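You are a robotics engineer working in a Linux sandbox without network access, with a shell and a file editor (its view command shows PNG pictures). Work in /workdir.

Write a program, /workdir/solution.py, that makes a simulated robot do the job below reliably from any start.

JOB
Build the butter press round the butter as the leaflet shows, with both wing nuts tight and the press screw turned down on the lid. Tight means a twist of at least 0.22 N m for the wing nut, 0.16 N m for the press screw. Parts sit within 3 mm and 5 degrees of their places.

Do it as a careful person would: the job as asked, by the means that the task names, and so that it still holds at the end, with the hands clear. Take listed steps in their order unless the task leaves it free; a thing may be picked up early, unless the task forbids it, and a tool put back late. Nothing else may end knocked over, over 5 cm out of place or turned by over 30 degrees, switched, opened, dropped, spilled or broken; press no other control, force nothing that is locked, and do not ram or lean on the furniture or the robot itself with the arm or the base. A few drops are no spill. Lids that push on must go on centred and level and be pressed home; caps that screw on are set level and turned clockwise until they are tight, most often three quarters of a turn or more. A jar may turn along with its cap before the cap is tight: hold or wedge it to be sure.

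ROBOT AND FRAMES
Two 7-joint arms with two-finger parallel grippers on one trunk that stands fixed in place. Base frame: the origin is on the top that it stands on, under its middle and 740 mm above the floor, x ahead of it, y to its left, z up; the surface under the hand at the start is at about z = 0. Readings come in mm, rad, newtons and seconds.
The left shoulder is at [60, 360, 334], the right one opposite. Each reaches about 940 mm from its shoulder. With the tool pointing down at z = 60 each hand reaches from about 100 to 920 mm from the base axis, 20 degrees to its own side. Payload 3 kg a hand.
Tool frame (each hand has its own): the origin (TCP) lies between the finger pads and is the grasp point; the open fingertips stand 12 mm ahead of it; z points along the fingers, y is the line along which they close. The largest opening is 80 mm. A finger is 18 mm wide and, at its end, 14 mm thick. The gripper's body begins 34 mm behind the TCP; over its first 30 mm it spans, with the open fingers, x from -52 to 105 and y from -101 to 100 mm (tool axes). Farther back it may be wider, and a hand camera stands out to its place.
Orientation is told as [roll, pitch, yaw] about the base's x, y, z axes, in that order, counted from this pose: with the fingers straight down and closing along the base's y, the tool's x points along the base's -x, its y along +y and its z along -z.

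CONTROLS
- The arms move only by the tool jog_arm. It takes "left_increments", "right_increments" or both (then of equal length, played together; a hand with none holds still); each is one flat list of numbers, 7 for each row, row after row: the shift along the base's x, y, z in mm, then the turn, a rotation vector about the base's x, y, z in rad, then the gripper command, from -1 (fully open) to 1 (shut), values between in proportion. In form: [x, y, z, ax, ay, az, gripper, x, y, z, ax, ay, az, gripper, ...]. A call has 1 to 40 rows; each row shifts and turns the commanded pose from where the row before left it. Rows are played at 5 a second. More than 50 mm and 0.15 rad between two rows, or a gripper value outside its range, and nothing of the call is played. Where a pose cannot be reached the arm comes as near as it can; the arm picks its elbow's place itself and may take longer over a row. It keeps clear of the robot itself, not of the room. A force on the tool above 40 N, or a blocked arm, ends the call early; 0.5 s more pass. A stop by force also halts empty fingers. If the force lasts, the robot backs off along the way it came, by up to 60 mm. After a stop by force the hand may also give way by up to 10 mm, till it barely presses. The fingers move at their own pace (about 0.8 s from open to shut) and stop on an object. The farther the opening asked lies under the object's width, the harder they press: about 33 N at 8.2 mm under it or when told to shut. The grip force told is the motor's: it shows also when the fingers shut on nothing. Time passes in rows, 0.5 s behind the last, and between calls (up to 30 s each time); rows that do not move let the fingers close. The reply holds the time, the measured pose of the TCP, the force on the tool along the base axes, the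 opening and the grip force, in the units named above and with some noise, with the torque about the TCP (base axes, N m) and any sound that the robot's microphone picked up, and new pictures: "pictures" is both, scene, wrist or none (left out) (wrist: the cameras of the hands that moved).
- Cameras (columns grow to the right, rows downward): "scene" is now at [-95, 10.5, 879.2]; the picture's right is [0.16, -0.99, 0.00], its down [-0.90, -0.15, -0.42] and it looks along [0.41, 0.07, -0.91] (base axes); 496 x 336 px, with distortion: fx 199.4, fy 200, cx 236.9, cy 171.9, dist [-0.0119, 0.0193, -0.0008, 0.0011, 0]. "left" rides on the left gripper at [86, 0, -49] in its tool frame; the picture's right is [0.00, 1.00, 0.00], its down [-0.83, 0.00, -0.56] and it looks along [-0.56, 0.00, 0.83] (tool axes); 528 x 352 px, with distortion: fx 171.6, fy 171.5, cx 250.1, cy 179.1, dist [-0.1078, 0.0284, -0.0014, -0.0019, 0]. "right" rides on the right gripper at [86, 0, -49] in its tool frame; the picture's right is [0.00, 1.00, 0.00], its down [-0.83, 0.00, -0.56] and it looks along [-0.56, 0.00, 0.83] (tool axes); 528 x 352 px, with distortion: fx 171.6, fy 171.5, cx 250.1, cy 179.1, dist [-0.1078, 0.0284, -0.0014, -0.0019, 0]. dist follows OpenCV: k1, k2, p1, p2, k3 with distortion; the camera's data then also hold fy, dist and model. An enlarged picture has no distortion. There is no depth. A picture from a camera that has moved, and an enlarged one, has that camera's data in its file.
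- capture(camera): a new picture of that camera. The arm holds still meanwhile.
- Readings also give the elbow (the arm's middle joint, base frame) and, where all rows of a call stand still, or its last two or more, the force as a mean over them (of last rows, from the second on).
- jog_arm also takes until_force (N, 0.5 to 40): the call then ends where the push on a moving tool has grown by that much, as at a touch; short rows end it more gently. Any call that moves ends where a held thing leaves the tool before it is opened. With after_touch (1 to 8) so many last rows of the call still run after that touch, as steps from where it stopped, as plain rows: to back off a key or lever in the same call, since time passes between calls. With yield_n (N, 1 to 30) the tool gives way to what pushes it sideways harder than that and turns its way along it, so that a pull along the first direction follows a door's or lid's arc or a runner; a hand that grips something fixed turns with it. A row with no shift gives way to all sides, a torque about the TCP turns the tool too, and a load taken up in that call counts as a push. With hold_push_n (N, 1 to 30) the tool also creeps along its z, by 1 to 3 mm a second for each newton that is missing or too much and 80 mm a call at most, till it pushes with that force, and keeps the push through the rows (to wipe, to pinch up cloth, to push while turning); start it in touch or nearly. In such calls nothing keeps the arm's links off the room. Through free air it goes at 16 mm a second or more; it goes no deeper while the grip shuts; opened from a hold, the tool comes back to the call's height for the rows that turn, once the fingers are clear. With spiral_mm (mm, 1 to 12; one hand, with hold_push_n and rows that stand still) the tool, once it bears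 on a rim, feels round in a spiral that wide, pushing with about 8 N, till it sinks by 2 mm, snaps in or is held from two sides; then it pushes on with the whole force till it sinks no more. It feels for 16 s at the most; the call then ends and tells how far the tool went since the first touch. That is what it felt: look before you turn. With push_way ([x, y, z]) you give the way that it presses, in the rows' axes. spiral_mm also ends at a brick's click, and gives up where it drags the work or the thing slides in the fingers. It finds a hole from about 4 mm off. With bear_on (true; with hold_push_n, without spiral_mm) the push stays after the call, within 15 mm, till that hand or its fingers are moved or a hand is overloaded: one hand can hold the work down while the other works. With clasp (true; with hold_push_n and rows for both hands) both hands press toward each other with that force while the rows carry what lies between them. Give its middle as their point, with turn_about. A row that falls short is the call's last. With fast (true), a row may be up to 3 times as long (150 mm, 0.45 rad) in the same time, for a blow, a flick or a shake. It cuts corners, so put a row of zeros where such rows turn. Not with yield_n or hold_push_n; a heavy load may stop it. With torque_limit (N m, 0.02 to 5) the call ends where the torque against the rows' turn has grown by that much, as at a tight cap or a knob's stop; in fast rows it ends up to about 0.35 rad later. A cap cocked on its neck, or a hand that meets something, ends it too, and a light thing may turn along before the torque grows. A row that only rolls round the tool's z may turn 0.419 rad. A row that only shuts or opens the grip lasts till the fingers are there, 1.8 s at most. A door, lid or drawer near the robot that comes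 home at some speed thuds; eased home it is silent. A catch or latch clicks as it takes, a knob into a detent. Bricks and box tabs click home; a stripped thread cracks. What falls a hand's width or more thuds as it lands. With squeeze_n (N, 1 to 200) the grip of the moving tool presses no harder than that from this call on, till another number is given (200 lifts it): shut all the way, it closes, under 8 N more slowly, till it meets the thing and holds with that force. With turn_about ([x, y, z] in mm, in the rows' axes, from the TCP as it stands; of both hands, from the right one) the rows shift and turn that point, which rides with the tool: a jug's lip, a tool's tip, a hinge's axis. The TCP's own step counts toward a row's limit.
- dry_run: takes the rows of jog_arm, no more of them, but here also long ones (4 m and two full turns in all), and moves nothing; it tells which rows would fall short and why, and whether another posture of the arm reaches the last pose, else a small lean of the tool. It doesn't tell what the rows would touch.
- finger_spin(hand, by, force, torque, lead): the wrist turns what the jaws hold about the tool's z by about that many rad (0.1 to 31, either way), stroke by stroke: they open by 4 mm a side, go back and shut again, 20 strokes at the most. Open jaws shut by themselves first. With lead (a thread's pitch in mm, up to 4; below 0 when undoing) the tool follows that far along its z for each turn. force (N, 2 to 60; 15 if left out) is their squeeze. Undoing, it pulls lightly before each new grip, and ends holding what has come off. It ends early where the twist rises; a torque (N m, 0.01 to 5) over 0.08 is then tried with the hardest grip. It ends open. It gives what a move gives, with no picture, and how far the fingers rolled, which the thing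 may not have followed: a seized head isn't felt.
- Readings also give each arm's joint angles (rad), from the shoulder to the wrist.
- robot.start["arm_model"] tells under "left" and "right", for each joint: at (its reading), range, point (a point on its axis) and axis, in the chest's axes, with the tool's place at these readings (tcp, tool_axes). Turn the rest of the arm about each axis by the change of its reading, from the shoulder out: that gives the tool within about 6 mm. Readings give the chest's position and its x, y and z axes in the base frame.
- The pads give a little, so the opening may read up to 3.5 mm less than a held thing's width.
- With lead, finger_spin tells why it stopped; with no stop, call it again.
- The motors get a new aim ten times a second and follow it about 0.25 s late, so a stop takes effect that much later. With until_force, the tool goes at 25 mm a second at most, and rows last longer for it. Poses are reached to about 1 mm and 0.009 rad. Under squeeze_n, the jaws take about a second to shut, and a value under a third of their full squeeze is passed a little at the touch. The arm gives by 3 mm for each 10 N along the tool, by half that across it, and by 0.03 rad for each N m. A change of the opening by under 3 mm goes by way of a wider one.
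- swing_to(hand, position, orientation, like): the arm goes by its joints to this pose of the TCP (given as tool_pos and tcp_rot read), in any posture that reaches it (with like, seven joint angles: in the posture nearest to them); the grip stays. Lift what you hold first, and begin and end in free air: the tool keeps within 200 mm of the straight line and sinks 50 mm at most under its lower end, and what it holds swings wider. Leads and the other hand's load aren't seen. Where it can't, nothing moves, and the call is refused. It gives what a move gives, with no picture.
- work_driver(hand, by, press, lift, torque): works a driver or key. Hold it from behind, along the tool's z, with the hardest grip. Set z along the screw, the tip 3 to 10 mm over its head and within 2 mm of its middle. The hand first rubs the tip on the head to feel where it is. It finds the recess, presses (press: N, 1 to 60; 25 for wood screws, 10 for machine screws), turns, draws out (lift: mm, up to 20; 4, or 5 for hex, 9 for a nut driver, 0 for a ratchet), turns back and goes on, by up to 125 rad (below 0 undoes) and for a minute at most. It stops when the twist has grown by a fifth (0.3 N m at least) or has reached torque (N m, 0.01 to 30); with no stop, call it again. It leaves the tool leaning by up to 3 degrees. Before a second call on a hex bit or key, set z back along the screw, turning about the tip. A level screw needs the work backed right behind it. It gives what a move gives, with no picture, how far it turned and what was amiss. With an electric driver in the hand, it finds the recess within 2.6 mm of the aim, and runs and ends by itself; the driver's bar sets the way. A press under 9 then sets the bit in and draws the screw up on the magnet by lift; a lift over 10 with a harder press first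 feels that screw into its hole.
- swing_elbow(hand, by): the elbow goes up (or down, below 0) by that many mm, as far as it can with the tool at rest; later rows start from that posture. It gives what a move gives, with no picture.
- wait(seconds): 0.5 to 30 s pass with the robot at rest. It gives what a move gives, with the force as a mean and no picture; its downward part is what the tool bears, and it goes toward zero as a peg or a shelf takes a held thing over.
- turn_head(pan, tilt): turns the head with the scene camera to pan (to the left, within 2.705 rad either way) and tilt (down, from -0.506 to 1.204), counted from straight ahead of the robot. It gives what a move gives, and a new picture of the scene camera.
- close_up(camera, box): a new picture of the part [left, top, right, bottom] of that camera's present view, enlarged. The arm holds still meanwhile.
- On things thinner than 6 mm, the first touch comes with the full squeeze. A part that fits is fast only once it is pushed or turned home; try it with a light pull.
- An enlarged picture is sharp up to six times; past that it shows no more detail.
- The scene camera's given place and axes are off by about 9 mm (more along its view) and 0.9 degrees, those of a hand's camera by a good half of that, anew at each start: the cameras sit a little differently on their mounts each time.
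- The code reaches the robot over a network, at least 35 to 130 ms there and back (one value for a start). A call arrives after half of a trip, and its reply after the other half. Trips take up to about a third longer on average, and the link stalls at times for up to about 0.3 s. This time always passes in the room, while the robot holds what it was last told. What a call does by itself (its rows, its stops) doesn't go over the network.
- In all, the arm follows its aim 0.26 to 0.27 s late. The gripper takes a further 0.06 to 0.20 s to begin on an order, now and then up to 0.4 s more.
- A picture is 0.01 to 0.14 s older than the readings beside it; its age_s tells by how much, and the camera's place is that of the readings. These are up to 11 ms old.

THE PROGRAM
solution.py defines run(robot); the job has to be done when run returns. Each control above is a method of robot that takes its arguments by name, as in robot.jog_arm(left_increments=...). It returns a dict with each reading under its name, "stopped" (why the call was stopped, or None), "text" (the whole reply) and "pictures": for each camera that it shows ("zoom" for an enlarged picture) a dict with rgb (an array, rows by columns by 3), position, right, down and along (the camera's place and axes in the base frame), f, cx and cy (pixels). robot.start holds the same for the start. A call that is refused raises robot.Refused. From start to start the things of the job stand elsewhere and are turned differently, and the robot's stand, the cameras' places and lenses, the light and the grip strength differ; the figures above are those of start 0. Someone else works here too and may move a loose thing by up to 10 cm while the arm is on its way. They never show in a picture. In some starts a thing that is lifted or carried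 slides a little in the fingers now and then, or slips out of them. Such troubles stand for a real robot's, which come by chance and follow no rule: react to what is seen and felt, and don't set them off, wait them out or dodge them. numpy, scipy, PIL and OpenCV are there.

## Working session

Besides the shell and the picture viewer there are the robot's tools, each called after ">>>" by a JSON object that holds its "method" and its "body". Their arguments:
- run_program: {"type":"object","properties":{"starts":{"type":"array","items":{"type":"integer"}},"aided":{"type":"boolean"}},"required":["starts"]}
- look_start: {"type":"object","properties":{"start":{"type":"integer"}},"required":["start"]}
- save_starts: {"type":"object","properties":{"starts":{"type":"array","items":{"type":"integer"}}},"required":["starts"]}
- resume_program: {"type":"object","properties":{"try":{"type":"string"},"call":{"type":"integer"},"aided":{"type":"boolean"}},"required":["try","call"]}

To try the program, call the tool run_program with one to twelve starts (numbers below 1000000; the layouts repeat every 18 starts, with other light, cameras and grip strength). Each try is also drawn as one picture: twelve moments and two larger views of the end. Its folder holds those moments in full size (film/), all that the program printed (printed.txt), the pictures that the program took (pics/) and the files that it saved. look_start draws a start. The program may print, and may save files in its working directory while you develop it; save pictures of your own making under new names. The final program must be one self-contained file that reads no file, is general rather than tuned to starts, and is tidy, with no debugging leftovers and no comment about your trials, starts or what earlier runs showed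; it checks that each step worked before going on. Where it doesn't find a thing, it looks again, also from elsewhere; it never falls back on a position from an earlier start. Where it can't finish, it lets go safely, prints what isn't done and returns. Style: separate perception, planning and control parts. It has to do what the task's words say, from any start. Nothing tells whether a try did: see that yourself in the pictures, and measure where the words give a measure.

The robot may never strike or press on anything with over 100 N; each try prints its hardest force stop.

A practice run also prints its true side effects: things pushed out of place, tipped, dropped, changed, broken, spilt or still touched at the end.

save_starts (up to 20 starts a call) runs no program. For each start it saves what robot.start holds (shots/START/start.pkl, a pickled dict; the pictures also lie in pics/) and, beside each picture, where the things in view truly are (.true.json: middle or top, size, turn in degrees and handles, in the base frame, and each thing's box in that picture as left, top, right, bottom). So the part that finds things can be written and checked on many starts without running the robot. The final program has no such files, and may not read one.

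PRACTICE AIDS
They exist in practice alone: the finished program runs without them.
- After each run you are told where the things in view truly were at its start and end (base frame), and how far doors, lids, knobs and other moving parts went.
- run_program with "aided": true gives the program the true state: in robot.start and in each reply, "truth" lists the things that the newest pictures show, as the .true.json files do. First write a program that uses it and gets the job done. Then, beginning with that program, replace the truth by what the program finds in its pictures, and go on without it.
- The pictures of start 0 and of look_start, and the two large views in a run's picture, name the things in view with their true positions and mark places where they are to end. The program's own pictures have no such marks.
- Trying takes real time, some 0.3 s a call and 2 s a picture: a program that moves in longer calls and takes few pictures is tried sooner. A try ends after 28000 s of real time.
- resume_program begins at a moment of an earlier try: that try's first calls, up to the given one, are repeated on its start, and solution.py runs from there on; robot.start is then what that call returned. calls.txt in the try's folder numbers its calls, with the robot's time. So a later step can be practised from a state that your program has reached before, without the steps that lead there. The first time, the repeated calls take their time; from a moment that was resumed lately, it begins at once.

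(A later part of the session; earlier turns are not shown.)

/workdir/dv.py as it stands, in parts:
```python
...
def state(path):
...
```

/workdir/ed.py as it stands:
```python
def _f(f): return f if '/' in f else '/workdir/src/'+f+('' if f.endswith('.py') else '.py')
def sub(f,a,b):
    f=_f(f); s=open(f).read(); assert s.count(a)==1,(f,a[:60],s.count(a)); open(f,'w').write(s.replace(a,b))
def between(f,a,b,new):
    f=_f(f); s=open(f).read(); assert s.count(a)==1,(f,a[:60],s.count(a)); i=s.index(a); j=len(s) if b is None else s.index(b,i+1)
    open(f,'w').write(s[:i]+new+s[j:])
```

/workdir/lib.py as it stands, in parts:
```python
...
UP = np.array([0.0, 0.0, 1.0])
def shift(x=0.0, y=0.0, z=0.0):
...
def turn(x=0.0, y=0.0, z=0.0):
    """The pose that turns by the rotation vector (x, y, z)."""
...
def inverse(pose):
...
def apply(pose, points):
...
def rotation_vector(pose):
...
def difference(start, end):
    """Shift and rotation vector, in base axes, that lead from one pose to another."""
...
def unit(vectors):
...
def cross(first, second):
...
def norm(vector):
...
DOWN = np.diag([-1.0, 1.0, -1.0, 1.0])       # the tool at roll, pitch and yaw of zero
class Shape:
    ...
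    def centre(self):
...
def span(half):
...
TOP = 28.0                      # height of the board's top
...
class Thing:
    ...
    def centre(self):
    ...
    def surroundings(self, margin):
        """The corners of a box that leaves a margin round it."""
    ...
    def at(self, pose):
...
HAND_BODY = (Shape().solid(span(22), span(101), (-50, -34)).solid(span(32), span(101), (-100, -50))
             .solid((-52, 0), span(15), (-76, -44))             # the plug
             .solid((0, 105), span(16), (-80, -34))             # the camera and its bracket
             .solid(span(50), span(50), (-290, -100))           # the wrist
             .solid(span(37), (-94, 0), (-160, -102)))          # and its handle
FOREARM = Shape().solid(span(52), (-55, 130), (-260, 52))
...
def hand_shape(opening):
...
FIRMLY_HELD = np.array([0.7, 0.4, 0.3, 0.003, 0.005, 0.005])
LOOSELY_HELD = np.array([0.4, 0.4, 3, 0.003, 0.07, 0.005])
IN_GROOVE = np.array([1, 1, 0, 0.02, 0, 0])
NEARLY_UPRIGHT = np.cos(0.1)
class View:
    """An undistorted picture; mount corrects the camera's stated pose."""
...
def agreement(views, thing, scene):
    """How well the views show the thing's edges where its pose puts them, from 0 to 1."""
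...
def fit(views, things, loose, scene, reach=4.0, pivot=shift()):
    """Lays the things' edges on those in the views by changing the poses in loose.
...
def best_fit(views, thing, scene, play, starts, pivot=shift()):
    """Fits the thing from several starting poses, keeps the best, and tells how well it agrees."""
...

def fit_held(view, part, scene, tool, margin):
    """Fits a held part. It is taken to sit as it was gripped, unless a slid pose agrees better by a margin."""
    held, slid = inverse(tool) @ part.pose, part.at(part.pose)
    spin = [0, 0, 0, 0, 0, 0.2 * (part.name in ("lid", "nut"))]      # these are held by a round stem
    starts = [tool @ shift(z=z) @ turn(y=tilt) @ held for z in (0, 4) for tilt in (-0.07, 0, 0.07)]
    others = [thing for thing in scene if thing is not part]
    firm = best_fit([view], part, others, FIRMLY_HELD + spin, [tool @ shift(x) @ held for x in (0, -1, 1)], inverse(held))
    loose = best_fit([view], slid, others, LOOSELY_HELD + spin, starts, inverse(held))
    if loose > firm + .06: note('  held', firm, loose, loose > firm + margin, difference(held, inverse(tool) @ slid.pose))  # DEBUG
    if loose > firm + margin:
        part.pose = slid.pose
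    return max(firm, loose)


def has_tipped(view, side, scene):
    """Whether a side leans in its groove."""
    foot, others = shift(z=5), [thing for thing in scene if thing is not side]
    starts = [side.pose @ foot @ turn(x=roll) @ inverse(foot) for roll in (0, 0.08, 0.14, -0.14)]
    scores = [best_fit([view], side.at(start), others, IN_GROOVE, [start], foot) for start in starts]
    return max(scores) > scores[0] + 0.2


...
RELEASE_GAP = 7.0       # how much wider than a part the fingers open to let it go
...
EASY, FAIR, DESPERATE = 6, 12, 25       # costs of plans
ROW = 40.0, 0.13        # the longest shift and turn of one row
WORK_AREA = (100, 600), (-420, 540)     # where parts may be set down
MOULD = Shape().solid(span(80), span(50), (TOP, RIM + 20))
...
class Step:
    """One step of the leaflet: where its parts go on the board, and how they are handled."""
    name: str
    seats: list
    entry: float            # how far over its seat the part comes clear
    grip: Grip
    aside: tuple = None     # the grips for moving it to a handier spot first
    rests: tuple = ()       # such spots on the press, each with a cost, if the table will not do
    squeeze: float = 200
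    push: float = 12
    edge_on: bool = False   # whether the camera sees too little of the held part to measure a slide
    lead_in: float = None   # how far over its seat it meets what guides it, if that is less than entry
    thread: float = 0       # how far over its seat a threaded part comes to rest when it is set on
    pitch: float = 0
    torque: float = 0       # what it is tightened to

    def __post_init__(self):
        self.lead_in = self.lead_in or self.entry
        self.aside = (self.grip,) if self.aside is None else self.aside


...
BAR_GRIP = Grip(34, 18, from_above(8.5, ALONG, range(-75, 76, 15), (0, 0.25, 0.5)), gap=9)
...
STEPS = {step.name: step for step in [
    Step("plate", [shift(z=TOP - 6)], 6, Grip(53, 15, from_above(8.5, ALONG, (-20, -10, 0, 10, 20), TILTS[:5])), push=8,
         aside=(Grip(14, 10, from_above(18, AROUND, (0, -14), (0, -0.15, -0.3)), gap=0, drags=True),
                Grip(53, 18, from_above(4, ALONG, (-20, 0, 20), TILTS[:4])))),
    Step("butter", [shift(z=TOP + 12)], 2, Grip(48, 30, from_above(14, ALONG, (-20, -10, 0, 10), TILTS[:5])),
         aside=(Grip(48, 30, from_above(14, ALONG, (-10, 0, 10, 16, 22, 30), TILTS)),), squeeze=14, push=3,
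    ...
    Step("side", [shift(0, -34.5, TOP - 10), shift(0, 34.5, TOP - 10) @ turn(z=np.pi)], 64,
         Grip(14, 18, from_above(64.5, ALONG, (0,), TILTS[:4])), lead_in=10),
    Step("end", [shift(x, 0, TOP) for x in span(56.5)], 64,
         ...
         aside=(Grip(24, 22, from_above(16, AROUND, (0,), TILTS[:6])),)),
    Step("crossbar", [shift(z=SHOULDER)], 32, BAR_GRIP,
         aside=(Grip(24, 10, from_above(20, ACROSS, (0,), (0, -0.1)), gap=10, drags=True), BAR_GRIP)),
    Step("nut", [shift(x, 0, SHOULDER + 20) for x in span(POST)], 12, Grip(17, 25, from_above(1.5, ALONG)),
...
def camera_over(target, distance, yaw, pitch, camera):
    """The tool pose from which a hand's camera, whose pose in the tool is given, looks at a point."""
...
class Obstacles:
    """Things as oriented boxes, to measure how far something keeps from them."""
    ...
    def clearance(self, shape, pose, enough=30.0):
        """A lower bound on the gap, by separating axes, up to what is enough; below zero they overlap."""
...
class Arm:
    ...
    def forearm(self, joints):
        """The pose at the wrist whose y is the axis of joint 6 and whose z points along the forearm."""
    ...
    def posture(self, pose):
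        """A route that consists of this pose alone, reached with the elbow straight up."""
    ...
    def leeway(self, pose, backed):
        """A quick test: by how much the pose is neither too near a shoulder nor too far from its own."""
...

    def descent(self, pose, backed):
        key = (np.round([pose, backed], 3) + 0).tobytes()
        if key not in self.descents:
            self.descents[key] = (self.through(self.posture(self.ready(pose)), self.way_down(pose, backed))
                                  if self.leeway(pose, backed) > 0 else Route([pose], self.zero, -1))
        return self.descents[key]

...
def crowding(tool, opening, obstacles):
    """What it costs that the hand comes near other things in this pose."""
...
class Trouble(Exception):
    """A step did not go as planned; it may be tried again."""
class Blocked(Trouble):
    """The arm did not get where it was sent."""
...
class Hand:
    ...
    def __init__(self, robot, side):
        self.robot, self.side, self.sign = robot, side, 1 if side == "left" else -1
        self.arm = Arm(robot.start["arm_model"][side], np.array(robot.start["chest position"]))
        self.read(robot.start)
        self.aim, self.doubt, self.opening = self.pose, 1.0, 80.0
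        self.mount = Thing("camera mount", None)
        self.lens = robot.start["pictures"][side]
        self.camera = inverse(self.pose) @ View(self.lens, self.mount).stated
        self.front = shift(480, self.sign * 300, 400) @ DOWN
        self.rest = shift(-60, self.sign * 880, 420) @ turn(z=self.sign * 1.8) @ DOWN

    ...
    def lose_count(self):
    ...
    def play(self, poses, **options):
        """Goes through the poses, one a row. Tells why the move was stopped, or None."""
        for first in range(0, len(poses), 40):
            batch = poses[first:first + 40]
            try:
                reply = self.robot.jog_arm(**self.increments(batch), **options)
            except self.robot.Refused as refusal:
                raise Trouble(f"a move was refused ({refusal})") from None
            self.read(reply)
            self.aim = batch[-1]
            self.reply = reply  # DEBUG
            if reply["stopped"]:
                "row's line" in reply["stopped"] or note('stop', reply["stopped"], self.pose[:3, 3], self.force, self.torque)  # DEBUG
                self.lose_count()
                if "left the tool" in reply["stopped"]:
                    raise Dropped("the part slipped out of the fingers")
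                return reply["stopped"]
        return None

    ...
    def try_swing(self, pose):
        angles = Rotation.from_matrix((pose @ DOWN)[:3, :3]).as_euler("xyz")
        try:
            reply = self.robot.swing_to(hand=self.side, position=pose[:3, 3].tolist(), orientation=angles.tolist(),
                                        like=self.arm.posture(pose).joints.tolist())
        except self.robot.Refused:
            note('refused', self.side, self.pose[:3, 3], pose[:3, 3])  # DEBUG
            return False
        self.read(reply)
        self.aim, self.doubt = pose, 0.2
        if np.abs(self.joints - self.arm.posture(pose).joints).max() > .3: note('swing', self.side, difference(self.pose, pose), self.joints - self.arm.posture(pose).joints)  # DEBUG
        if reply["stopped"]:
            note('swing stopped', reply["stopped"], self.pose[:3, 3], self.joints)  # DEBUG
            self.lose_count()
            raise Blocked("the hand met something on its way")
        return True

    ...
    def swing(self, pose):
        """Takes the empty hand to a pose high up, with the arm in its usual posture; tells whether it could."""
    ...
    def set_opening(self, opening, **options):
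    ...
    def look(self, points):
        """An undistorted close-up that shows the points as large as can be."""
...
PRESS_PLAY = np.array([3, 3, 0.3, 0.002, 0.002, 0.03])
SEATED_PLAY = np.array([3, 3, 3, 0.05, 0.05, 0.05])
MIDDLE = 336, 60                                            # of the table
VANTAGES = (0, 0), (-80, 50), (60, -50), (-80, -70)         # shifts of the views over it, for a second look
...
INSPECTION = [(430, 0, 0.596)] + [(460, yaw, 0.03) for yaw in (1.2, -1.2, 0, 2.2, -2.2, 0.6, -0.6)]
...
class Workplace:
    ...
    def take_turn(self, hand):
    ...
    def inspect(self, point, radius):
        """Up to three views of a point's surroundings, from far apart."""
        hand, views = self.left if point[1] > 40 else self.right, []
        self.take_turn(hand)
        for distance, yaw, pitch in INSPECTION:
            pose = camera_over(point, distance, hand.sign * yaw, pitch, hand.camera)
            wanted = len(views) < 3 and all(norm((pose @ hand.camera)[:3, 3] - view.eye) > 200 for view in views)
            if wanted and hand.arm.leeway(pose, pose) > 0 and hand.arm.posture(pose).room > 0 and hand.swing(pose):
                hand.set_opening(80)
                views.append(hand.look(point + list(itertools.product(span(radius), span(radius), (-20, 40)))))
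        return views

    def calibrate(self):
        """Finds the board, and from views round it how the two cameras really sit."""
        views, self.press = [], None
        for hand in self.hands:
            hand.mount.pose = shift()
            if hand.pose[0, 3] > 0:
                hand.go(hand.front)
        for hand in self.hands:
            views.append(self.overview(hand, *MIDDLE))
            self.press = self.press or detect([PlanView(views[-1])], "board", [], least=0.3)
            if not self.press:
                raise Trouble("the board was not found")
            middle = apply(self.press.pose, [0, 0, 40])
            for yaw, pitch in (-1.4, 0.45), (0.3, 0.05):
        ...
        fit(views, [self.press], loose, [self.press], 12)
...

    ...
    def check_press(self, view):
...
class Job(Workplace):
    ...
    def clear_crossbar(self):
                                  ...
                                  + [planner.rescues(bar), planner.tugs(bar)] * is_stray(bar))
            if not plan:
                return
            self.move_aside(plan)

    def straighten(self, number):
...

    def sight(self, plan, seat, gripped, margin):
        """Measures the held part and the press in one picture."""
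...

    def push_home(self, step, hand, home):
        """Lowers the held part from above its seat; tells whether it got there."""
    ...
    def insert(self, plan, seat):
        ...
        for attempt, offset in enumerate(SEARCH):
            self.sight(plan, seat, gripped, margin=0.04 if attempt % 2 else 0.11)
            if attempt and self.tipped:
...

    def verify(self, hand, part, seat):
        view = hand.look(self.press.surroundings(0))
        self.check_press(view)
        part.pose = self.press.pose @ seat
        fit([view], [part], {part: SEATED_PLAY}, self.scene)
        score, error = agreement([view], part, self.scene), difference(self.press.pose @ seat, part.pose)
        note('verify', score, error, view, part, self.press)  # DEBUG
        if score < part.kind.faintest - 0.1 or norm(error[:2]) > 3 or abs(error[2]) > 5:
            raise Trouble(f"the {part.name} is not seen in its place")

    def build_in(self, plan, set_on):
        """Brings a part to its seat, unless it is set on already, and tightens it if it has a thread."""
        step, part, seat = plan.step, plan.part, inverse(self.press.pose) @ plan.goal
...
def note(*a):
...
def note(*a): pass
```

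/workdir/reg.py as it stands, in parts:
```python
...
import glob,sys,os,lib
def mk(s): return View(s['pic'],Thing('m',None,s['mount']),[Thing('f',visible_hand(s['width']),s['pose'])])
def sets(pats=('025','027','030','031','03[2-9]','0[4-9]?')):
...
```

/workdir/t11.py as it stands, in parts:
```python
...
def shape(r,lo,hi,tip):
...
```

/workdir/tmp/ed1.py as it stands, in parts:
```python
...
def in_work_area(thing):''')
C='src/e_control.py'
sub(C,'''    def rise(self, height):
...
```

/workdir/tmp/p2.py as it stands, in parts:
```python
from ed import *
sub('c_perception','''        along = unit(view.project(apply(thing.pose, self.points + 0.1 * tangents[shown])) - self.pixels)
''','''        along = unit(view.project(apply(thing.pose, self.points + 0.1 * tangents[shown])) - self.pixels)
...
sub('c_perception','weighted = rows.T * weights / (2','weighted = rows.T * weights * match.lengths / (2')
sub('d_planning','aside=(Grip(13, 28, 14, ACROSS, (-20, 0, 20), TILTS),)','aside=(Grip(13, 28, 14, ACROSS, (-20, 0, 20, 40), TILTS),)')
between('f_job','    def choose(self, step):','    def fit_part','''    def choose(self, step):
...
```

```bash
cd /workdir && ./py vv.py 037_start136 124 131 139 148; ./lg 037_start135 0 420 170 'gripped|close look|refound|stop the push|  no |park|set down|verify' | sed 's/<board.*//' | sed -n '/side/,$p' | head -64
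```

```text
  99  200.7 plan side left fit -0.68 [0 0 76.5] 0 0.48 [294.2 60.1] 
 107  216.1   held 0.53 0.80 True [0.29 0.24 2.86](0 0 2)
 107  216.1 sight 0.80 [0.32 0.06] [0.29 0.24 2.86](0 0 2) v107 <side [294.9 59.4 87.8] -84.3 err [-0.13 0.42 0.84] -0.3 t0>
 111  224.3 insert [0.92 0.76 0.24](-4 2 0) [-1.60 0.90 3.5] [-0.03 0.04 0.11]
 118  235.4 plan side left fit 1.06 [0 0 79.4] 0.45 0.10 [363.2 67.5] 
 127  256.9 sight 0.78 [-0.04 -0.09] [-0.78 0.24 0.08](-1 0 1) v127 <side [362.1 66.9 91.2] 96.3 err [0.24 -1.31 3.2] 0.3 t0>
 132  267.1 insert [0.82 -0.48 2.89](-3 3 -1) [1.40 1 0.30] [0 -0.01 0.02]
 134  270.8 sight 0.72 [0.28 -0.05] [-0.90 0.21 0.07](0 0 1) v134 <side [363.2 67.6 89.7] 95.9 err [0.31 -0.30 3.7] -0.1 t1>
 139  280.7 insert [0.58 -0.53 2.85](0 0 1) [-0.20 0.20 0.50] [0 -0.02 -0.01]
 141  284.3   held 0.67 0.77 False [-3.4 0.44 -1.66](-1 -47 0)
 141  284.3 sight 0.77 [-0.23 0.03] [-1.03 0.29 0.05](0 -1 2) v141 <side [363.6 67.0 91.3] 96.0 err [0.66 -0.98 3.3] -0.0 t1>
 146  294.2 insert [-0.05 -0.20 7.8](-1 1 0) [-0.20 -0.10 1.20] [0.02 0.01 -0.04]
 148  297.6   held 0.72 0.79 True [2.34 0.32 1.64](0 39 0)
 148  297.6 sight 0.79 [0.15 0.27] [2.34 0.32 1.64](0 39 0) v148 <side [361.9 72.5 90.9] 96.1 err [0.04 -0.95 2.90] 0.1 t4>
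 153  307.7 insert [0.58 0.53 2.70](-1 -1 2) [-0.20 2.80 1.40] [0.04 0 -0.02]
 155  311.4 sight 0.80 [-0.15 -0.22] [-0.11 0.30 -0.01](0 1 -1) v155 <side [365.0 62.7 91.8] 96.2 err [0.79 -1.81 3.7] 0.2 t1>
 157  316.5 insert early [-0.62 0.38 15.8](3 -2 1) [-0.30 0.30 -0.70]
 159  319.7 sight 0.79 [0.08 0.30] [-0.04 0.30 0.01](0 0 -1) v159 <side [362.0 68.6 91.3] 96.0 err [-0.08 -1.46 3.3] -0.0 t2>
 164  330.1 insert [0.69 -3.3 7.2](-4 -2 -2) [-0.60 0.40 1] [-0.04 0 -0.02]
 167  334.6 sight 0.73 [0.16 -0.31] [-0.43 0.31 0.04](0 1 1) v167 <side [364.6 67.8 91.6] 95.9 err [1.77 -2.33 3.6] -0.1 t4>
 169  339.9 insert early [0.24 0.46 15.2](-4 -2 -0) [-1 0.30 -0.90]
 171  343.2 sight 0.75 [-0.15 -0.03] [-0.16 0.32 -0.01](0 1 -0) v171 <side [362.1 69.3 91.9] 96.1 err [1 -2.60 2.95] 0.1 t3>
 176  353.3 insert [0.23 -1.46 7.7](-4 0 1) [0.30 -4.3 2.40] [-0.01 -0.04 0.02]
 178  356.7 sight 0.74 [0.05 -0.05] [-0.06 0.42 -0](-1 1 1) v178 <side [364.8 66.1 89.9] 96.0 err [0.80 -2.71 2.88] 0.0 t4>
 183  366.5 insert [0.82 0.01 7.5](-2 0 1) [0.70 0.50 -0.10] [0 -0.02 0.02]
 185  369.9 sight 0.77 [-0.12 -0.12] [0.90 0.27 -0.53](-1 16 -0) v185 <side [364.6 68.9 92.2] 96.1 err [1.62 -2.54 4.2] 0.1 t4>
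 187  375.0 insert early [-0.17 0.86 17.2](2 0 2) [-0.10 -0.90 -1]
 189  378.0 sight 0.80 [-0.13 0.30] [-0.01 0.19 -0.01](0 1 -2) v189 <side [362.7 65.0 91.0] 96.2 err [0.60 -2.52 3.0] 0.2 t2>
 194  388.0 insert [-0.09 0.16 7.9](5 2 -3) [0 -0.60 0] [-0.02 -0.06 0.02]
 196  391.5   held 0.67 0.79 True [3.4 0.32 1.66](0 54 -2)
 196  391.5 sight 0.79 [0.45 -0.09] [3.4 0.32 1.66](0 54 -2) v196 <side [361.7 73.6 91.0] 95.7 err [-0.02 -0.51 2.90] -0.3 t4>
 199  398.1 insert [0.03 1.41 10.7](-2 -3 -2) [-0.20 0.90 0.20] [0.04 0.06 0.02]
 200  401.5 TROUBLE the side does not go in [[363.4 67.1 170.5]]
 234  459.7 locate 0.27 0.89 <side [435.7 84.6 -0.37] 95.6 err [-0.24 -0.35 -0.37] -0.4 t0> [0 0 1] v228 v231 v234
 236  465.5 plan side left fit 0.16 [0 0 76.5] 0 0.74 [363.2 67.3] 
 244  477.2   held 0.67 0.85 True [0.36 -0.07 2](0 0 3)
 244  477.2 sight 0.85 [-0.18 0.77] [0.36 -0.07 2](0 0 3) v244 <side [363.8 66.6 88.2] 95.6 err [-0.13 -0.36 0.21] -0.4 t0>
 248  485.6 insert [-0.18 0.02 0.21](0 1 4) [-0.80 -0.20 1.40] [0.03 -0.02 0.02]
 255  494.4 plan end left fit 3.3 [0 -15.0 69.8] 0.60 0.75 [334.4 8.2] 
 263  508.4   held 0.26 0.44 True [-0.17 0.44 8.7](-1 -4 2)
 263  508.4 sight 0.44 [-0.28 -0.35] [-0.17 0.44 8.7](-1 -4 2) v263 <end [338.9 6.9 95.5] -84.1 err [6.0 -0.06 8.5] -1.1 t20>
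 263  508.4 TROUBLE the end has shifted in the fingers [[318.8 5.3 172.2]]
 302  583.0 locate 0.24 0.88 <end [223.6 -31.2 -0.13] 141.7 err [0.46 0.71 -0.13] -0.3 t0> [0 0 1] v296 v299 v302
 309  603.0 plan end left fit 2.96 [0 15.0 69.8] 0.60 0.17 [323.2 120.2] 
 317  617.1 sight 0.94 [-1.32 -0.49] [-0.23 0.04 -0.07](0 0 0) v317 <end [323.4 121.9 102.0] 95.8 err [-0.65 -0.13 -0.03] -0.2 t0>
 320  622.7 insert [-0.18 -0.90 61.3](0 -3 -3) [-0.10 -1.10 -0.30] [0 -0.01 0]
 322  624.1 TIPPED [3] v322 [<side [293.4 60.1 18.0] -84.1 err [3.4 0.06 -0] -0.1 t7>]
 322  624.1   held 0.63 0.89 True [-10.6 0.18 -4.0](0 -163 1)
 322  624.1 sight 0.89 [0.03 0.10] [-10.6 0.18 -4.0](0 -163 1) v322 <end [310.9 118.2 99.3] 95.8 err [1.01 -0.33 0.86] -0.2 t13>
 322  624.1 TROUBLE the end has shifted in the fingers [[306.7 117.9 171.0]]
 347  674.2 TIPPED [3] v338 [<side [294.3 60.3 18.0] -84.1 err [4.3 0.32 0] -0.1 t7>]
 356  689.4 locate 0.26 0.89 <end [509.0 276.8 -0.54] 107.9 err [-0.03 -0.29 -0.54] -0.1 t0> [0 0 1] v350 v353 v356
 358  694.1 plan side left drag 0.38 [0 0 77.8] 0.15 0.66 [294.3 60.3] 
 361  701.9 straightened 14.2 [0.10 0.50 -0.20]
 368  711.8 plan end left fit 2.44 [0 15.0 69.8] 0.60 0.43 [322.7 119.9] 
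 377  731.9   held 0.72 0.82 False [-4.9 0.24 -0.24](0 -77 1)
 377  731.9 sight 0.82 [-0.01 0.06] [0.34 0.28 0.14](0 0 1) v377 <end [321.8 119.4 100.4] -83.9 err [-1.24 0.37 1.36] 0.1 t4>
 381  738.5 insert [0.28 -0.28 58.7](2 -5 4) [-1.50 -0.40 4.3] [-0.01 0.01 0]
 383  739.9 TIPPED [4] v383 [<side [362.8 67.3 18.0] 96.0 err [-4.2 -0.69 0] -0.0 t8>]
 383  739.9   held 0.49 0.66 True [-5.3 0.43 6.5](-1 -76 1)
 383  739.9 sight 0.66 [-0.04 -0.08] [-5.3 0.43 6.5](-1 -76 1) v383 <end [323.8 119.8 92.4] -84.2 err [-10.5 -1.48 -4.7] -0.2 t17>
 383  739.9 TROUBLE the end has shifted in the fingers [[338.1 120.9 171.5]]
 388  754.3 stop stopped in row 5 (left hand): the held thing left the tool; the commanded pose is now the measured one [341.0 145.7 171.7] [-0.50 -0.90 0.20] [-0.01 -0.0
 408  790.8 TIPPED [4] v399 [<side [363.0 66.3 18.0] 96.1 err [-3.0 -0.68 -0] 0.1 t8>]
```

View /workdir/tmp/a.png

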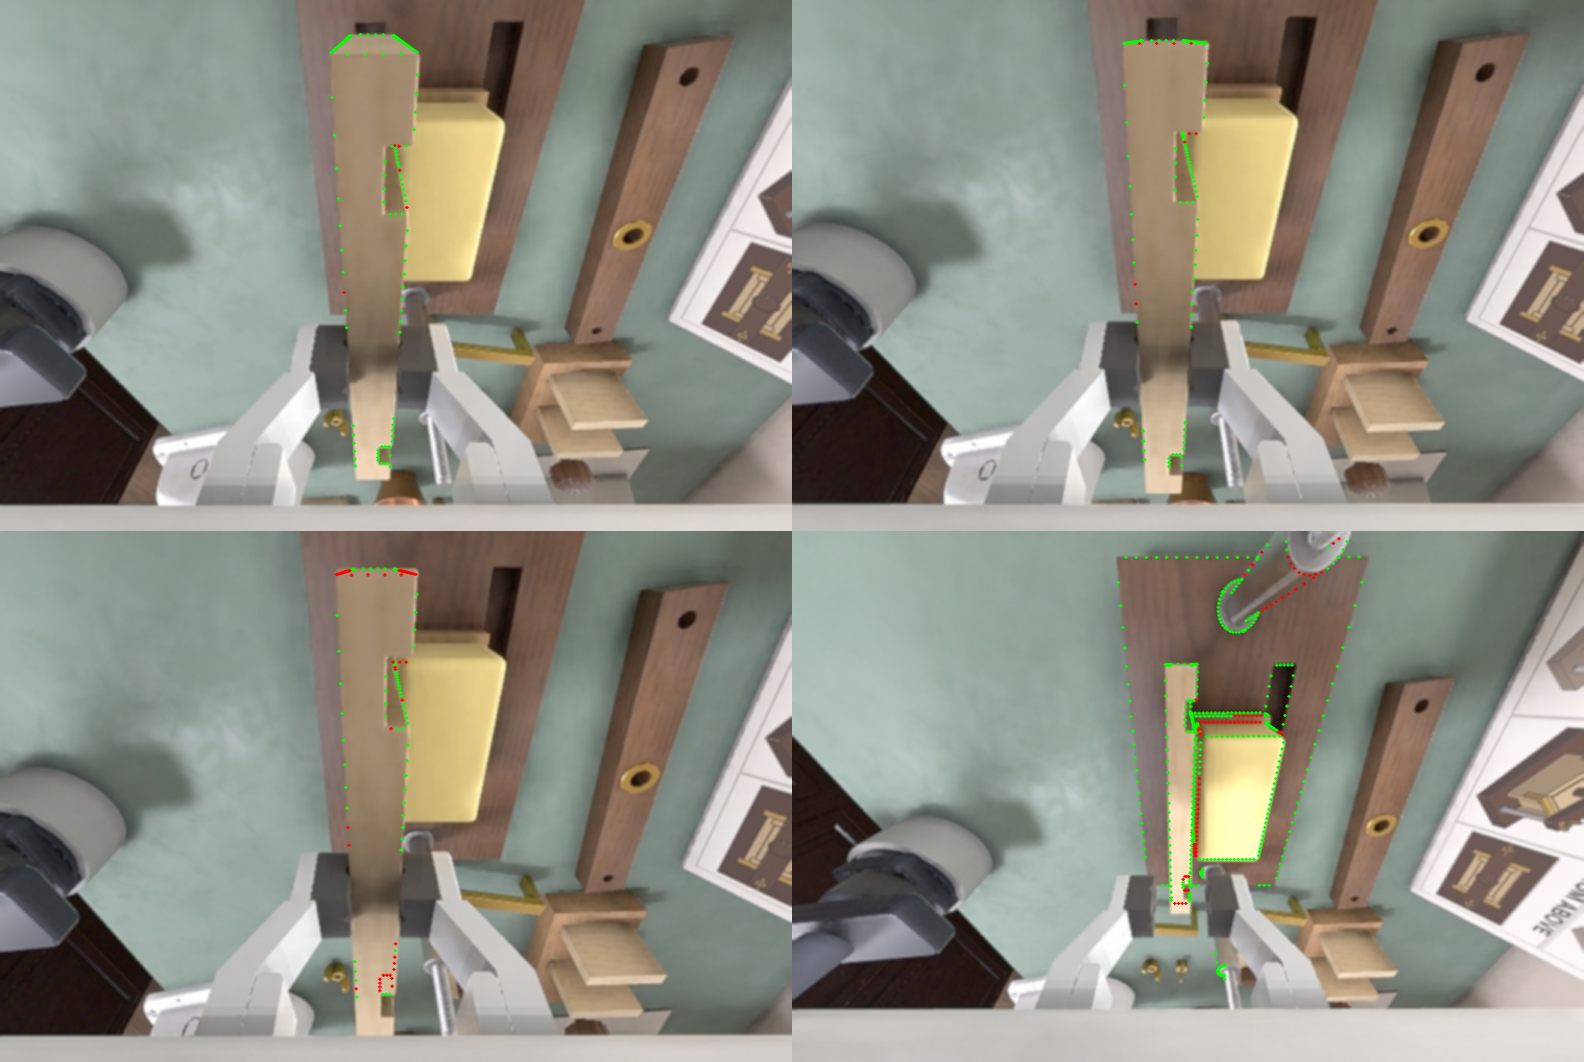

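```bash
cd /workdir && cp -r src tmp/src_0345 && cat > tmp/e.py <<'EOF'
from ed import *
between('c_perception','def fit_held(','def has_tipped(','''def fit_held(views, part, scene, tool):
    """Fits a held part. It is taken to sit as it was gripped, unless a slid pose agrees clearly better.

    A single view shows a slide poorly; with a second one it is looked for farther, and believed sooner.
    """
    held, slid, single = inverse(tool) @ part.pose, part.at(part.pose), len(views) == 1
    spin = np.array([0, 0, 0, 0, 0, 0.2 * (part.name in ("lid", "nut"))])       # these are held by a round stem
    pivots = 0.07 * (np.arange(-1, 2) if single else np.arange(-4, 5))
    starts = [tool @ shift(z=z) @ turn(y=pivot) @ held for z in (0, 4) for pivot in pivots]
    others, play = [thing for thing in scene if thing is not part], LOOSELY_HELD * [1 if single else 4, 1, 1, 1, 1, 1]
    firm = best_fit(views, part, others, FIRMLY_HELD + spin, [tool @ shift(x) @ held for x in (0, -1, 1)], inverse(held))
    loose = best_fit(views, slid, others, play + spin, starts, inverse(held))
    if loose > firm + .02: note('  held', firm, loose, difference(held, inverse(tool) @ slid.pose), part, slid)  # DEBUG
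    if loose > firm + (0.11 if single else 0.03):
        part.pose = slid.pose
    return max(firm, loose)


def fit_seated(views, part, scene):
    """Fits a part that should be on its seat, but may have caught and be resting on one end."""
    corners, middle = part.shape.corners(), shift(*part.shape.centre())
    long = unit((np.ptp(corners, axis=0) == np.ptp(corners[:, :2], axis=0).max()) * np.array([1.0, 1, 0]))
    cocked = [part.pose @ shift(z=5) @ middle @ turn(*np.cross(long, UP) * slope / np.ptp(corners @ long)) @ inverse(middle)
              for slope in (-10, 10)]
    return best_fit(views, part, scene, SEATED, [part.pose] + cocked, middle)


''')
sub('c_perception','''IN_GROOVE =''','''SEATED = np.array([3, 3, 3, 0.05, 0.05, 0.05])
IN_GROOVE =''')
sub('f_job','''SEATED_PLAY = np.array([3, 3, 3, 0.05, 0.05, 0.05])
''','''SWAY = np.array([1, 1, 1, 0.005, 0.005, 0.003])             # how far one camera may disagree with the other
''')
sub('f_job','''    def calibrate(self):''','''    def side_views(self, hand, seat, points):
        """A view of points over a seat from the other hand, nearly level; none if it can't be had."""
        other = self.left if hand is self.right else self.right
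        for yaw in -1.57, -1.2, -1.9:
            pose = camera_over(np.r_[seat[:2, 3], 135], 430, other.sign * yaw, -0.52, other.camera)
            if norm((other.pose - pose)[:3, 3]) < 20 or other.swing(pose):
                if other.opening < 80:
                    other.set_opening(80)
                view = other.look(points)
                view.mount = other.mount.at(other.mount.pose)
                view.fingers.append(Thing("hand", hand_shape(hand.width), hand.pose))
                fit([view], [self.press], {view.mount: SWAY}, self.scene)
                note('  side view', agreement([view], self.press, self.scene), difference(other.mount.pose, view.mount.pose), view, self.press)  # DEBUG
                if agreement([view], self.press, self.scene) > 0.45:
                    return [view]
        return []

    def calibrate(self):''')
between('f_job','    def sight(','    def push_home(','''    def sight(self, plan, seat, gripped, from_aside):
        """Measures the held part against the press, if need be also with the other hand's camera."""
        hand, part, goal = plan.hand, plan.part, self.press.pose @ seat
        part.pose = hand.pose @ gripped
        points = np.vstack([part.surroundings(8), part.at(goal).surroundings(8),
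                            apply(self.press.pose, [(x, y, TOP) for x in span(80) for y in span(45)])])
        views = [hand.look(points)]
        before = self.press.pose  # DEBUG
        self.check_press(views[0])
        views += self.side_views(hand, goal, points) if from_aside else []
        score = fit_held(views, part, self.scene, hand.pose)
        note('sight', score, difference(before, self.press.pose)[:2], difference(gripped, inverse(hand.pose) @ part.pose), *views, part)  # DEBUG
        plan.held = inverse(hand.pose) @ part.pose
        slide, home = plan.held @ inverse(gripped), self.press.pose @ seat @ inverse(plan.held)
        slid = abs(slide[2, 3]) + 40 * abs(rotation_vector(slide)[1])
        cramped = slid > 1 and crowding(home, hand.width + RELEASE_GAP, Obstacles([self.press])) > DESPERATE
        if score < part.kind.faintest or slid > 11 or cramped:
            raise Trouble(f"the {part.name} has shifted in the fingers")

''')
sub('f_job','margin=0.04 if attempt % 2 else 0.11)','from_aside=step.edge_on or attempt > 0)')
between('f_job','    def verify(','    def build_in(','''    def verify(self, hand, part, seat):
        views = [hand.look(self.press.surroundings(0))]
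        self.check_press(views[0])
        part.pose = goal = self.press.pose @ seat
        if STEPS[part.name].edge_on:
            views += self.side_views(hand, goal, np.vstack([part.surroundings(8), self.press.surroundings(-25)]))
        score, error = fit_seated(views, part, self.scene), difference(goal, part.pose)
        note('verify', score, error, *views, part)  # DEBUG
        if score < part.kind.faintest - 0.1 or norm(error[:2]) > 3 or abs(error[2]) > (5 if len(views) == 1 else 2.5):
            raise Trouble(f"the {part.name} is not seen in its place")

''')
sub('f_job','''        if not plan:
            return
        for way_out''','''        if not plan:
            return
        self.take_turn(plan.hand)
        for way_out''')
sub('f_job','''            wanted = len(views) < 3 and all(norm((pose @ hand.camera)[:3, 3] - view.eye) > 200 for view in views)
            if wanted and hand.arm.leeway(pose, pose) > 0 and hand.arm.posture(pose).room > 0 and hand.swing(pose):
''','''            wanted = len(views) < 3 and all(norm((pose @ hand.camera)[:3, 3] - view.eye) > 200 for view in views)
            if wanted and hand.arm.can_pose(pose, Obstacles(self.scene)) and hand.swing(pose):
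''')
sub('d_planning','''    def descent(self, pose, backed):''','''    def can_pose(self, pose, obstacles):
        """Whether the hand can take a pose high up, with room to spare round it and its forearm."""
        route = self.posture(pose)
        return (self.leeway(pose, pose) > 0 and route.room > 0 and obstacles.clearance(HAND_BODY, pose) > 25
                and Obstacles(obstacles.kit).clearance(FOREARM, self.forearm(route.joints)) > 10)

    def descent(self, pose, backed):''')
sub('d_planning','WORK_AREA = (100, 600)','WORK_AREA = (100, 565)')
sub('d_planning','''TILTS[:4])), lead_in=10),''','''TILTS[:4])), edge_on=True, lead_in=10),''')
sub('d_planning','''32, BAR_GRIP,
''','''32, BAR_GRIP, edge_on=True,
''')
sub('d_planning',"whether the camera sees too little of the held part to measure a slide","whether the hand's own camera sees too little of the held part to measure a slide")
EOF
PYTHONPATH=. python tmp/e.py && python build.py && cat > t24.py <<'EOF'
from dv import *
job=state('037_start127/'+sorted([f for f in os.listdir('runs/037_start127') if f.startswith('state')],key=lambda f:int(f[5:-4]))[3])
ob=Obstacles(job.scene)
for hand in job.hands:
    for xy in [(280,-20),(340,160),(260,100),(370,-60)]:
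        r=[]
        for yaw in -1.57,-1.2,-1.9:
            pose=camera_over(np.r_[xy,135],430,hand.sign*yaw,-0.52,hand.camera); rt=hand.arm.posture(pose)
            r.append(f"{np.round(pose[:3,3]).astype(int).tolist()} {rt.room:.2f} {hand.arm.can_pose(pose,ob)}")
        print(hand.side,xy,*r)
for x in (100,160,250,400,500,560,620,660):
    row=[]
    for y in (-450,-300,-100,30,50,200,370,550):
        point=np.array([x,y,14.]); hand=job.left if y>40 else job.right; eyes=[]
        for d,yaw,pitch in INSPECTION:
            pose=camera_over(point,d,hand.sign*yaw,pitch,hand.camera); e=(pose@hand.camera)[:3,3]
            if len(eyes)<3 and all(norm(e-o)>200 for o in eyes) and hand.arm.can_pose(pose,ob): eyes.append(e)
        row.append(len(eyes))
    print(x,row)
EOF
./py t24.py
```

```text
left (280, -20) [280, 267, 324] 0.00 False [176, 248, 324] -1.00 False [373, 252, 324] 0.65 True
left (340, 160) [340, 447, 324] 0.66 True [236, 428, 324] 0.04 False [433, 432, 324] 0.75 True
left (260, 100) [260, 387, 324] 0.17 True [156, 368, 324] -1.00 False [353, 372, 324] 0.70 True
left (370, -60) [370, 227, 324] 0.41 True [266, 208, 324] -1.00 False [463, 212, 324] 1.00 True
right (280, -20) [280, -307, 324] 0.03 True [176, -288, 324] -1.00 False [373, -291, 324] 0.67 True
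right (340, 160) [340, -127, 324] 0.36 True [236, -108, 324] -1.00 False [433, -111, 324] 1.11 True
right (260, 100) [260, -187, 324] -1.00 False [156, -168, 324] -1.00 False [353, -171, 324] 0.58 True
right (370, -60) [370, -347, 324] 0.52 True [266, -328, 324] -1.00 False [463, -331, 324] 0.87 True
100 [2, 3, 2, 2, 3, 2, 3, 3]
160 [3, 3, 3, 3, 3, 3, 3, 3]
250 [3, 3, 3, 3, 3, 3, 3, 3]
400 [3, 3, 3, 3, 3, 3, 3, 3]
500 [3, 3, 3, 2, 3, 3, 3, 3]
560 [3, 3, 3, 2, 3, 3, 3, 3]
620 [3, 3, 3, 3, 3, 3, 3, 3]
660 [1, 1, 1, 1, 1, 1, 1, 1]
```

```bash
cd /workdir && cat > tmp/e.py <<'EOF'
from ed import *
sub('f_job','''        for yaw in -1.57, -1.2, -1.9:''','''        for yaw in -1.9, -2.25:''')
sub('f_job','''            if norm((other.pose - pose)[:3, 3]) < 20 or other.swing(pose):''','''            there = norm((other.pose - pose)[:3, 3]) < 20
            if there or other.arm.can_pose(pose, Obstacles(self.scene)) and other.swing(pose):''')
sub('e_control','''        self.aim, self.doubt, self.opening = self.pose, 1.0, 80.0
''','''        self.aim, self.doubt, self.opening = self.pose, 1.0, 80.0
        self.barred = []        # the poses near which a swing met something
''')
sub('e_control','''        angles = Rotation.from_matrix((pose @ DOWN)[:3, :3]).as_euler("xyz")
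''','''        if any(norm(difference(pose, other) * [1, 1, 1, 100, 100, 100]) < 50 for other in self.barred):
            return False
        angles = Rotation.from_matrix((pose @ DOWN)[:3, :3]).as_euler("xyz")
''')
sub('e_control','''            self.lose_count()
            raise Blocked("the hand met something on its way")
        return True
''','''            self.barred += [pose] * (norm((pose - self.pose)[:3, 3]) < 100)
            self.lose_count()
            raise Blocked("the hand met something on its way")
        return True
''')
sub('/workdir/reg.py',"def mk(s): return View(s['pic'],","def mk(s): return View(s['pic'] if s['pic']['rgb'].ndim==3 else dict(s['pic'],rgb=cv2.imdecode(s['pic']['rgb'],1)[...,::-1]),")
EOF
PYTHONPATH=. python tmp/e.py && python build.py dev
```

```text
(no output)
```

>>> {"method": "run_program", "body": {"starts": [132,135,136,140], "aided": true}}

```text
start 132: the program ran to its end; ended at 1212 s after 622 calls; force stops 1, the hardest at 40 N; side effects: none; picture: runs/038_start132/film.png
truly, at the start (base frame, mm): press board middle [309.0, 47.0, 79.0], turned -103.0 degrees; pattern plate middle [275.0, 315.0, 9.0], turned -112.0 degrees; butter block middle [280.0, 465.0, 24.0], turned -99.0 degrees; long mould side middle [404.0, 392.0, 45.0], turned -96.0 degrees; short mould end middle [449.0, -144.0, 40.0], turned -95.0 degrees; brass clamp middle [273.0, -125.0, 18.0], turned -95.0 degrees; long mould side middle [456.0, 387.0, 45.0], turned -96.0 degrees; short mould end middle [444.0, -204.0, 40.0], turned -95.0 degrees; brass clamp middle [250.0, -164.0, 18.0], turned -90.0 degrees; pressing lid middle [343.0, -242.0, 17.0], turned -84.0 degrees; crossbar middle [462.0, 57.0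, 11.0], turned -95.0 degrees; wing nut middle [140.0, -168.0, 11.0], turned -127.0 degrees; wing nut middle [390.0, -337.0, 11.0], turned -93.0 degrees; press screw middle [439.0, -262.0, 44.0], turned -95.0 degrees; leaflet middle [622.0, -7.0, 133.0], turned -87.0 degrees; holding block middle [444.0, -204.0, 12.0], turned -95.0 degrees
truly, at the end (base frame, mm): press board middle [309.0, 46.0, 79.0], turned -103.0 degrees; long mould side middle [275.0, 54.0, 55.0], turned -103.0 degrees; short mould end middle [322.0, 101.0, 60.0], turned -103.0 degrees; brass clamp middle [325.0, 116.0, 82.0], turned 77.0 degrees; long mould side middle [343.0, 38.0, 55.0], turned 77.0 degrees; short mould end middle [296.0, -9.0, 60.0], turned -103.0 degrees; brass clamp middle [293.0, -22.0, 82.0], turned -103.0 degrees; pressing lid middle [310.0, 46.0, 97.0], turned -103.0 degrees; crossbar middle [309.0, 46.0, 137.0], turned -103.0 degrees; wing nut middle [333.0, 151.0, 157.0], turned -83.0 degrees; wing nut middle [284.0, -59.0, 157.0], turned -85.0 degrees; press screw middle [309.0, 46.0, 150.0], turned -98.0 degrees
Trouble: the part slipped out of the fingers.

start 135: the program ran to its end; ended at 1881 s after 1027 calls; force stops 1, the hardest at 40 N; side effects: none; picture: runs/038_start135/film.png
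truly, at the start (base frame, mm): press board middle [328.0, 64.0, 79.0], turned -84.0 degrees; pattern plate middle [269.0, 327.0, 9.0], turned -116.0 degrees; butter block middle [255.0, 477.0, 24.0], turned -112.0 degrees; long mould side middle [435.0, 385.0, 45.0], turned -61.0 degrees; short mould end middle [463.0, -197.0, 40.0], turned -78.0 degrees; brass clamp middle [180.0, -98.0, 18.0], turned -88.0 degrees; long mould side middle [481.0, 410.0, 45.0], turned -61.0 degrees; short mould end middle [476.0, -255.0, 40.0], turned -78.0 degrees; brass clamp middle [341.0, -195.0, 18.0], turned -83.0 degrees; pressing lid middle [353.0, -286.0, 17.0], turned -91.0 degrees; crossbar middle [477.0, -3.0, 11.0], turned -98.0 degrees; wing nut middle [217.0, -234.0, 11.0], turned -103.0 degrees; wing nut middle [276.0, -277.0, 11.0], turned -102.0 degrees; press screw middle [488.0, -312.0, 44.0], turned -78.0 degrees; leaflet middle [638.0, 70.0, 133.0], turned -90.0 degrees; grooved block middle [458.0, 398.0, 9.0], turned -61.0 degrees
truly, at the end (base frame, mm): press board middle [327.0, 67.0, 79.0], turned -84.0 degrees; long mould side middle [362.0, 70.0, 55.0], turned 96.0 degrees; short mould end middle [334.0, 11.0, 60.0], turned -84.0 degrees; brass clamp middle [335.0, -2.0, 82.0], turned -84.0 degrees; long mould side middle [293.0, 63.0, 55.0], turned -84.0 degrees; short mould end middle [321.0, 123.0, 60.0], turned -84.0 degrees; brass clamp middle [319.0, 137.0, 82.0], turned -84.0 degrees; pressing lid middle [327.0, 67.0, 97.0], turned -83.0 degrees; crossbar middle [327.0, 67.0, 137.0], turned -84.0 degrees; wing nut middle [315.0, 174.0, 157.0], turned -70.0 degrees; wing nut middle [339.0, -41.0, 157.0], turned -66.0 degrees; press screw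 middle [327.0, 67.0, 150.0], turned -83.0 degrees
Trouble: the butter is not seen in its place.
Trouble: the lid is not seen in its place.
Trouble: the part slipped out of the fingers.
Trouble: the nut is not seen in its place.
Trouble: the nut is not seen in its place.
Trouble: the nut is not seen in its place.
Trouble: the nut is not seen in its place.

start 136: the program ran to its end; ended at 1116 s after 583 calls; force stops 0; side effects: none; picture: runs/038_start136/film.png
truly, at the start (base frame, mm): press board middle [315.0, 60.0, 79.0], turned -98.0 degrees; pattern plate middle [155.0, 179.0, 9.0], turned -78.0 degrees; butter block middle [289.0, 459.0, 24.0], turned -116.0 degrees; long mould side middle [425.0, 355.0, 45.0], turned -82.0 degrees; short mould end middle [461.0, -193.0, 40.0], turned -95.0 degrees; brass clamp middle [354.0, -124.0, 18.0], turned -109.0 degrees; long mould side middle [476.0, 362.0, 45.0], turned -82.0 degrees; short mould end middle [456.0, -253.0, 40.0], turned -95.0 degrees; brass clamp middle [224.0, -131.0, 18.0], turned -104.0 degrees; pressing lid middle [336.0, -286.0, 17.0], turned -98.0 degrees; crossbar middle [473.0, 9.0, 11.0], turned -96.0 degrees; wing nut middle [187.0, -265.0, 11.0], turned -59.0 degrees; wing nut middle [234.0, -273.0, 11.0], turned -104.0 degrees; press screw middle [450.0, -310.0, 44.0], turned -95.0 degrees; leaflet middle [638.0, 70.0, 133.0], turned -90.0 degrees; grooved block middle [450.0, 358.0, 9.0], turned -82.0 degrees
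truly, at the end (base frame, mm): press board middle [314.0, 59.0, 79.0], turned -98.0 degrees; butter block middle [314.0, 59.0, 60.0], turned 82.0 degrees; long mould side middle [348.0, 55.0, 55.0], turned 82.0 degrees; short mould end middle [321.0, 115.0, 60.0], turned -99.0 degrees; brass clamp middle [305.0, -11.0, 82.0], turned -99.0 degrees; long mould side middle [280.0, 65.0, 55.0], turned -98.0 degrees; short mould end middle [306.0, 4.0, 60.0], turned -98.0 degrees; brass clamp middle [323.0, 129.0, 82.0], turned 81.0 degrees; pressing lid middle [314.0, 59.0, 97.0], turned -98.0 degrees; crossbar middle [314.0, 59.0, 137.0], turned -98.0 degrees; wing nut middle [299.0, -47.0, 157.0], turned -32.0 degrees; wing nut middle [329.0, 166.0, 157.0], turned -77.0 degrees; press screw middle [314.0, 59.0, 150.0], turned -98.0 degrees

start 140: the program ran to its end; ended at 2467 s after 1357 calls; force stops 0; side effects: none; picture: runs/038_start140/film.png
truly, at the start (base frame, mm): press board middle [301.0, 50.0, 79.0], turned -71.0 degrees; pattern plate middle [179.0, 279.0, 9.0], turned -115.0 degrees; butter block middle [258.0, 458.0, 24.0], turned -112.0 degrees; long mould side middle [401.0, 424.0, 45.0], turned -102.0 degrees; short mould end middle [463.0, -210.0, 40.0], turned -87.0 degrees; brass clamp middle [298.0, -132.0, 18.0], turned -99.0 degrees; long mould side middle [452.0, 413.0, 45.0], turned -102.0 degrees; short mould end middle [466.0, -270.0, 40.0], turned -87.0 degrees; brass clamp middle [256.0, -190.0, 18.0], turned -86.0 degrees; pressing lid middle [326.0, -280.0, 17.0], turned -90.0 degrees; crossbar middle [470.0, -12.0, 11.0], turned -87.0 degrees; wing nut middle [196.0, -140.0, 11.0], turned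 -113.0 degrees; wing nut middle [167.0, -223.0, 11.0], turned -54.0 degrees; press screw middle [469.0, -328.0, 44.0], turned -87.0 degrees; leaflet middle [619.0, 70.0, 133.0], turned -87.0 degrees; grooved block middle [427.0, 419.0, 9.0], turned -102.0 degrees
truly, at the end (base frame, mm): press board middle [308.0, 52.0, 79.0], turned -67.0 degrees; pattern plate middle [308.0, 52.0, 31.0], turned -67.0 degrees; long mould side middle [276.0, 38.0, 55.0], turned -67.0 degrees; short mould end middle [331.0, -1.0, 60.0], turned -67.0 degrees; brass clamp middle [281.0, 115.0, 82.0], turned -67.0 degrees; long mould side middle [340.0, 65.0, 55.0], turned 113.0 degrees; short mould end middle [286.0, 103.0, 60.0], turned -67.0 degrees; brass clamp middle [338.0, -18.0, 82.0], turned -69.0 degrees; pressing lid middle [309.0, 51.0, 97.0], turned -67.0 degrees; crossbar middle [308.0, 52.0, 137.0], turned -67.0 degrees; wing nut middle [350.0, -47.0, 157.0], turned 86.0 degrees; wing nut middle [265.0, 151.0, 157.0], turned -47.0 degrees; press screw middle [308.0, 52.0, 150.0], turned 167.0 degrees
Trouble: the part slipped out of the fingers.
Trouble: the butter is not seen in its place.
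Trouble: the part slipped out of the fingers.
Trouble: the nut is not seen in its place.
Trouble: the part slipped out of the fingers.
Trouble: no hand can bring the screw to its place.
```

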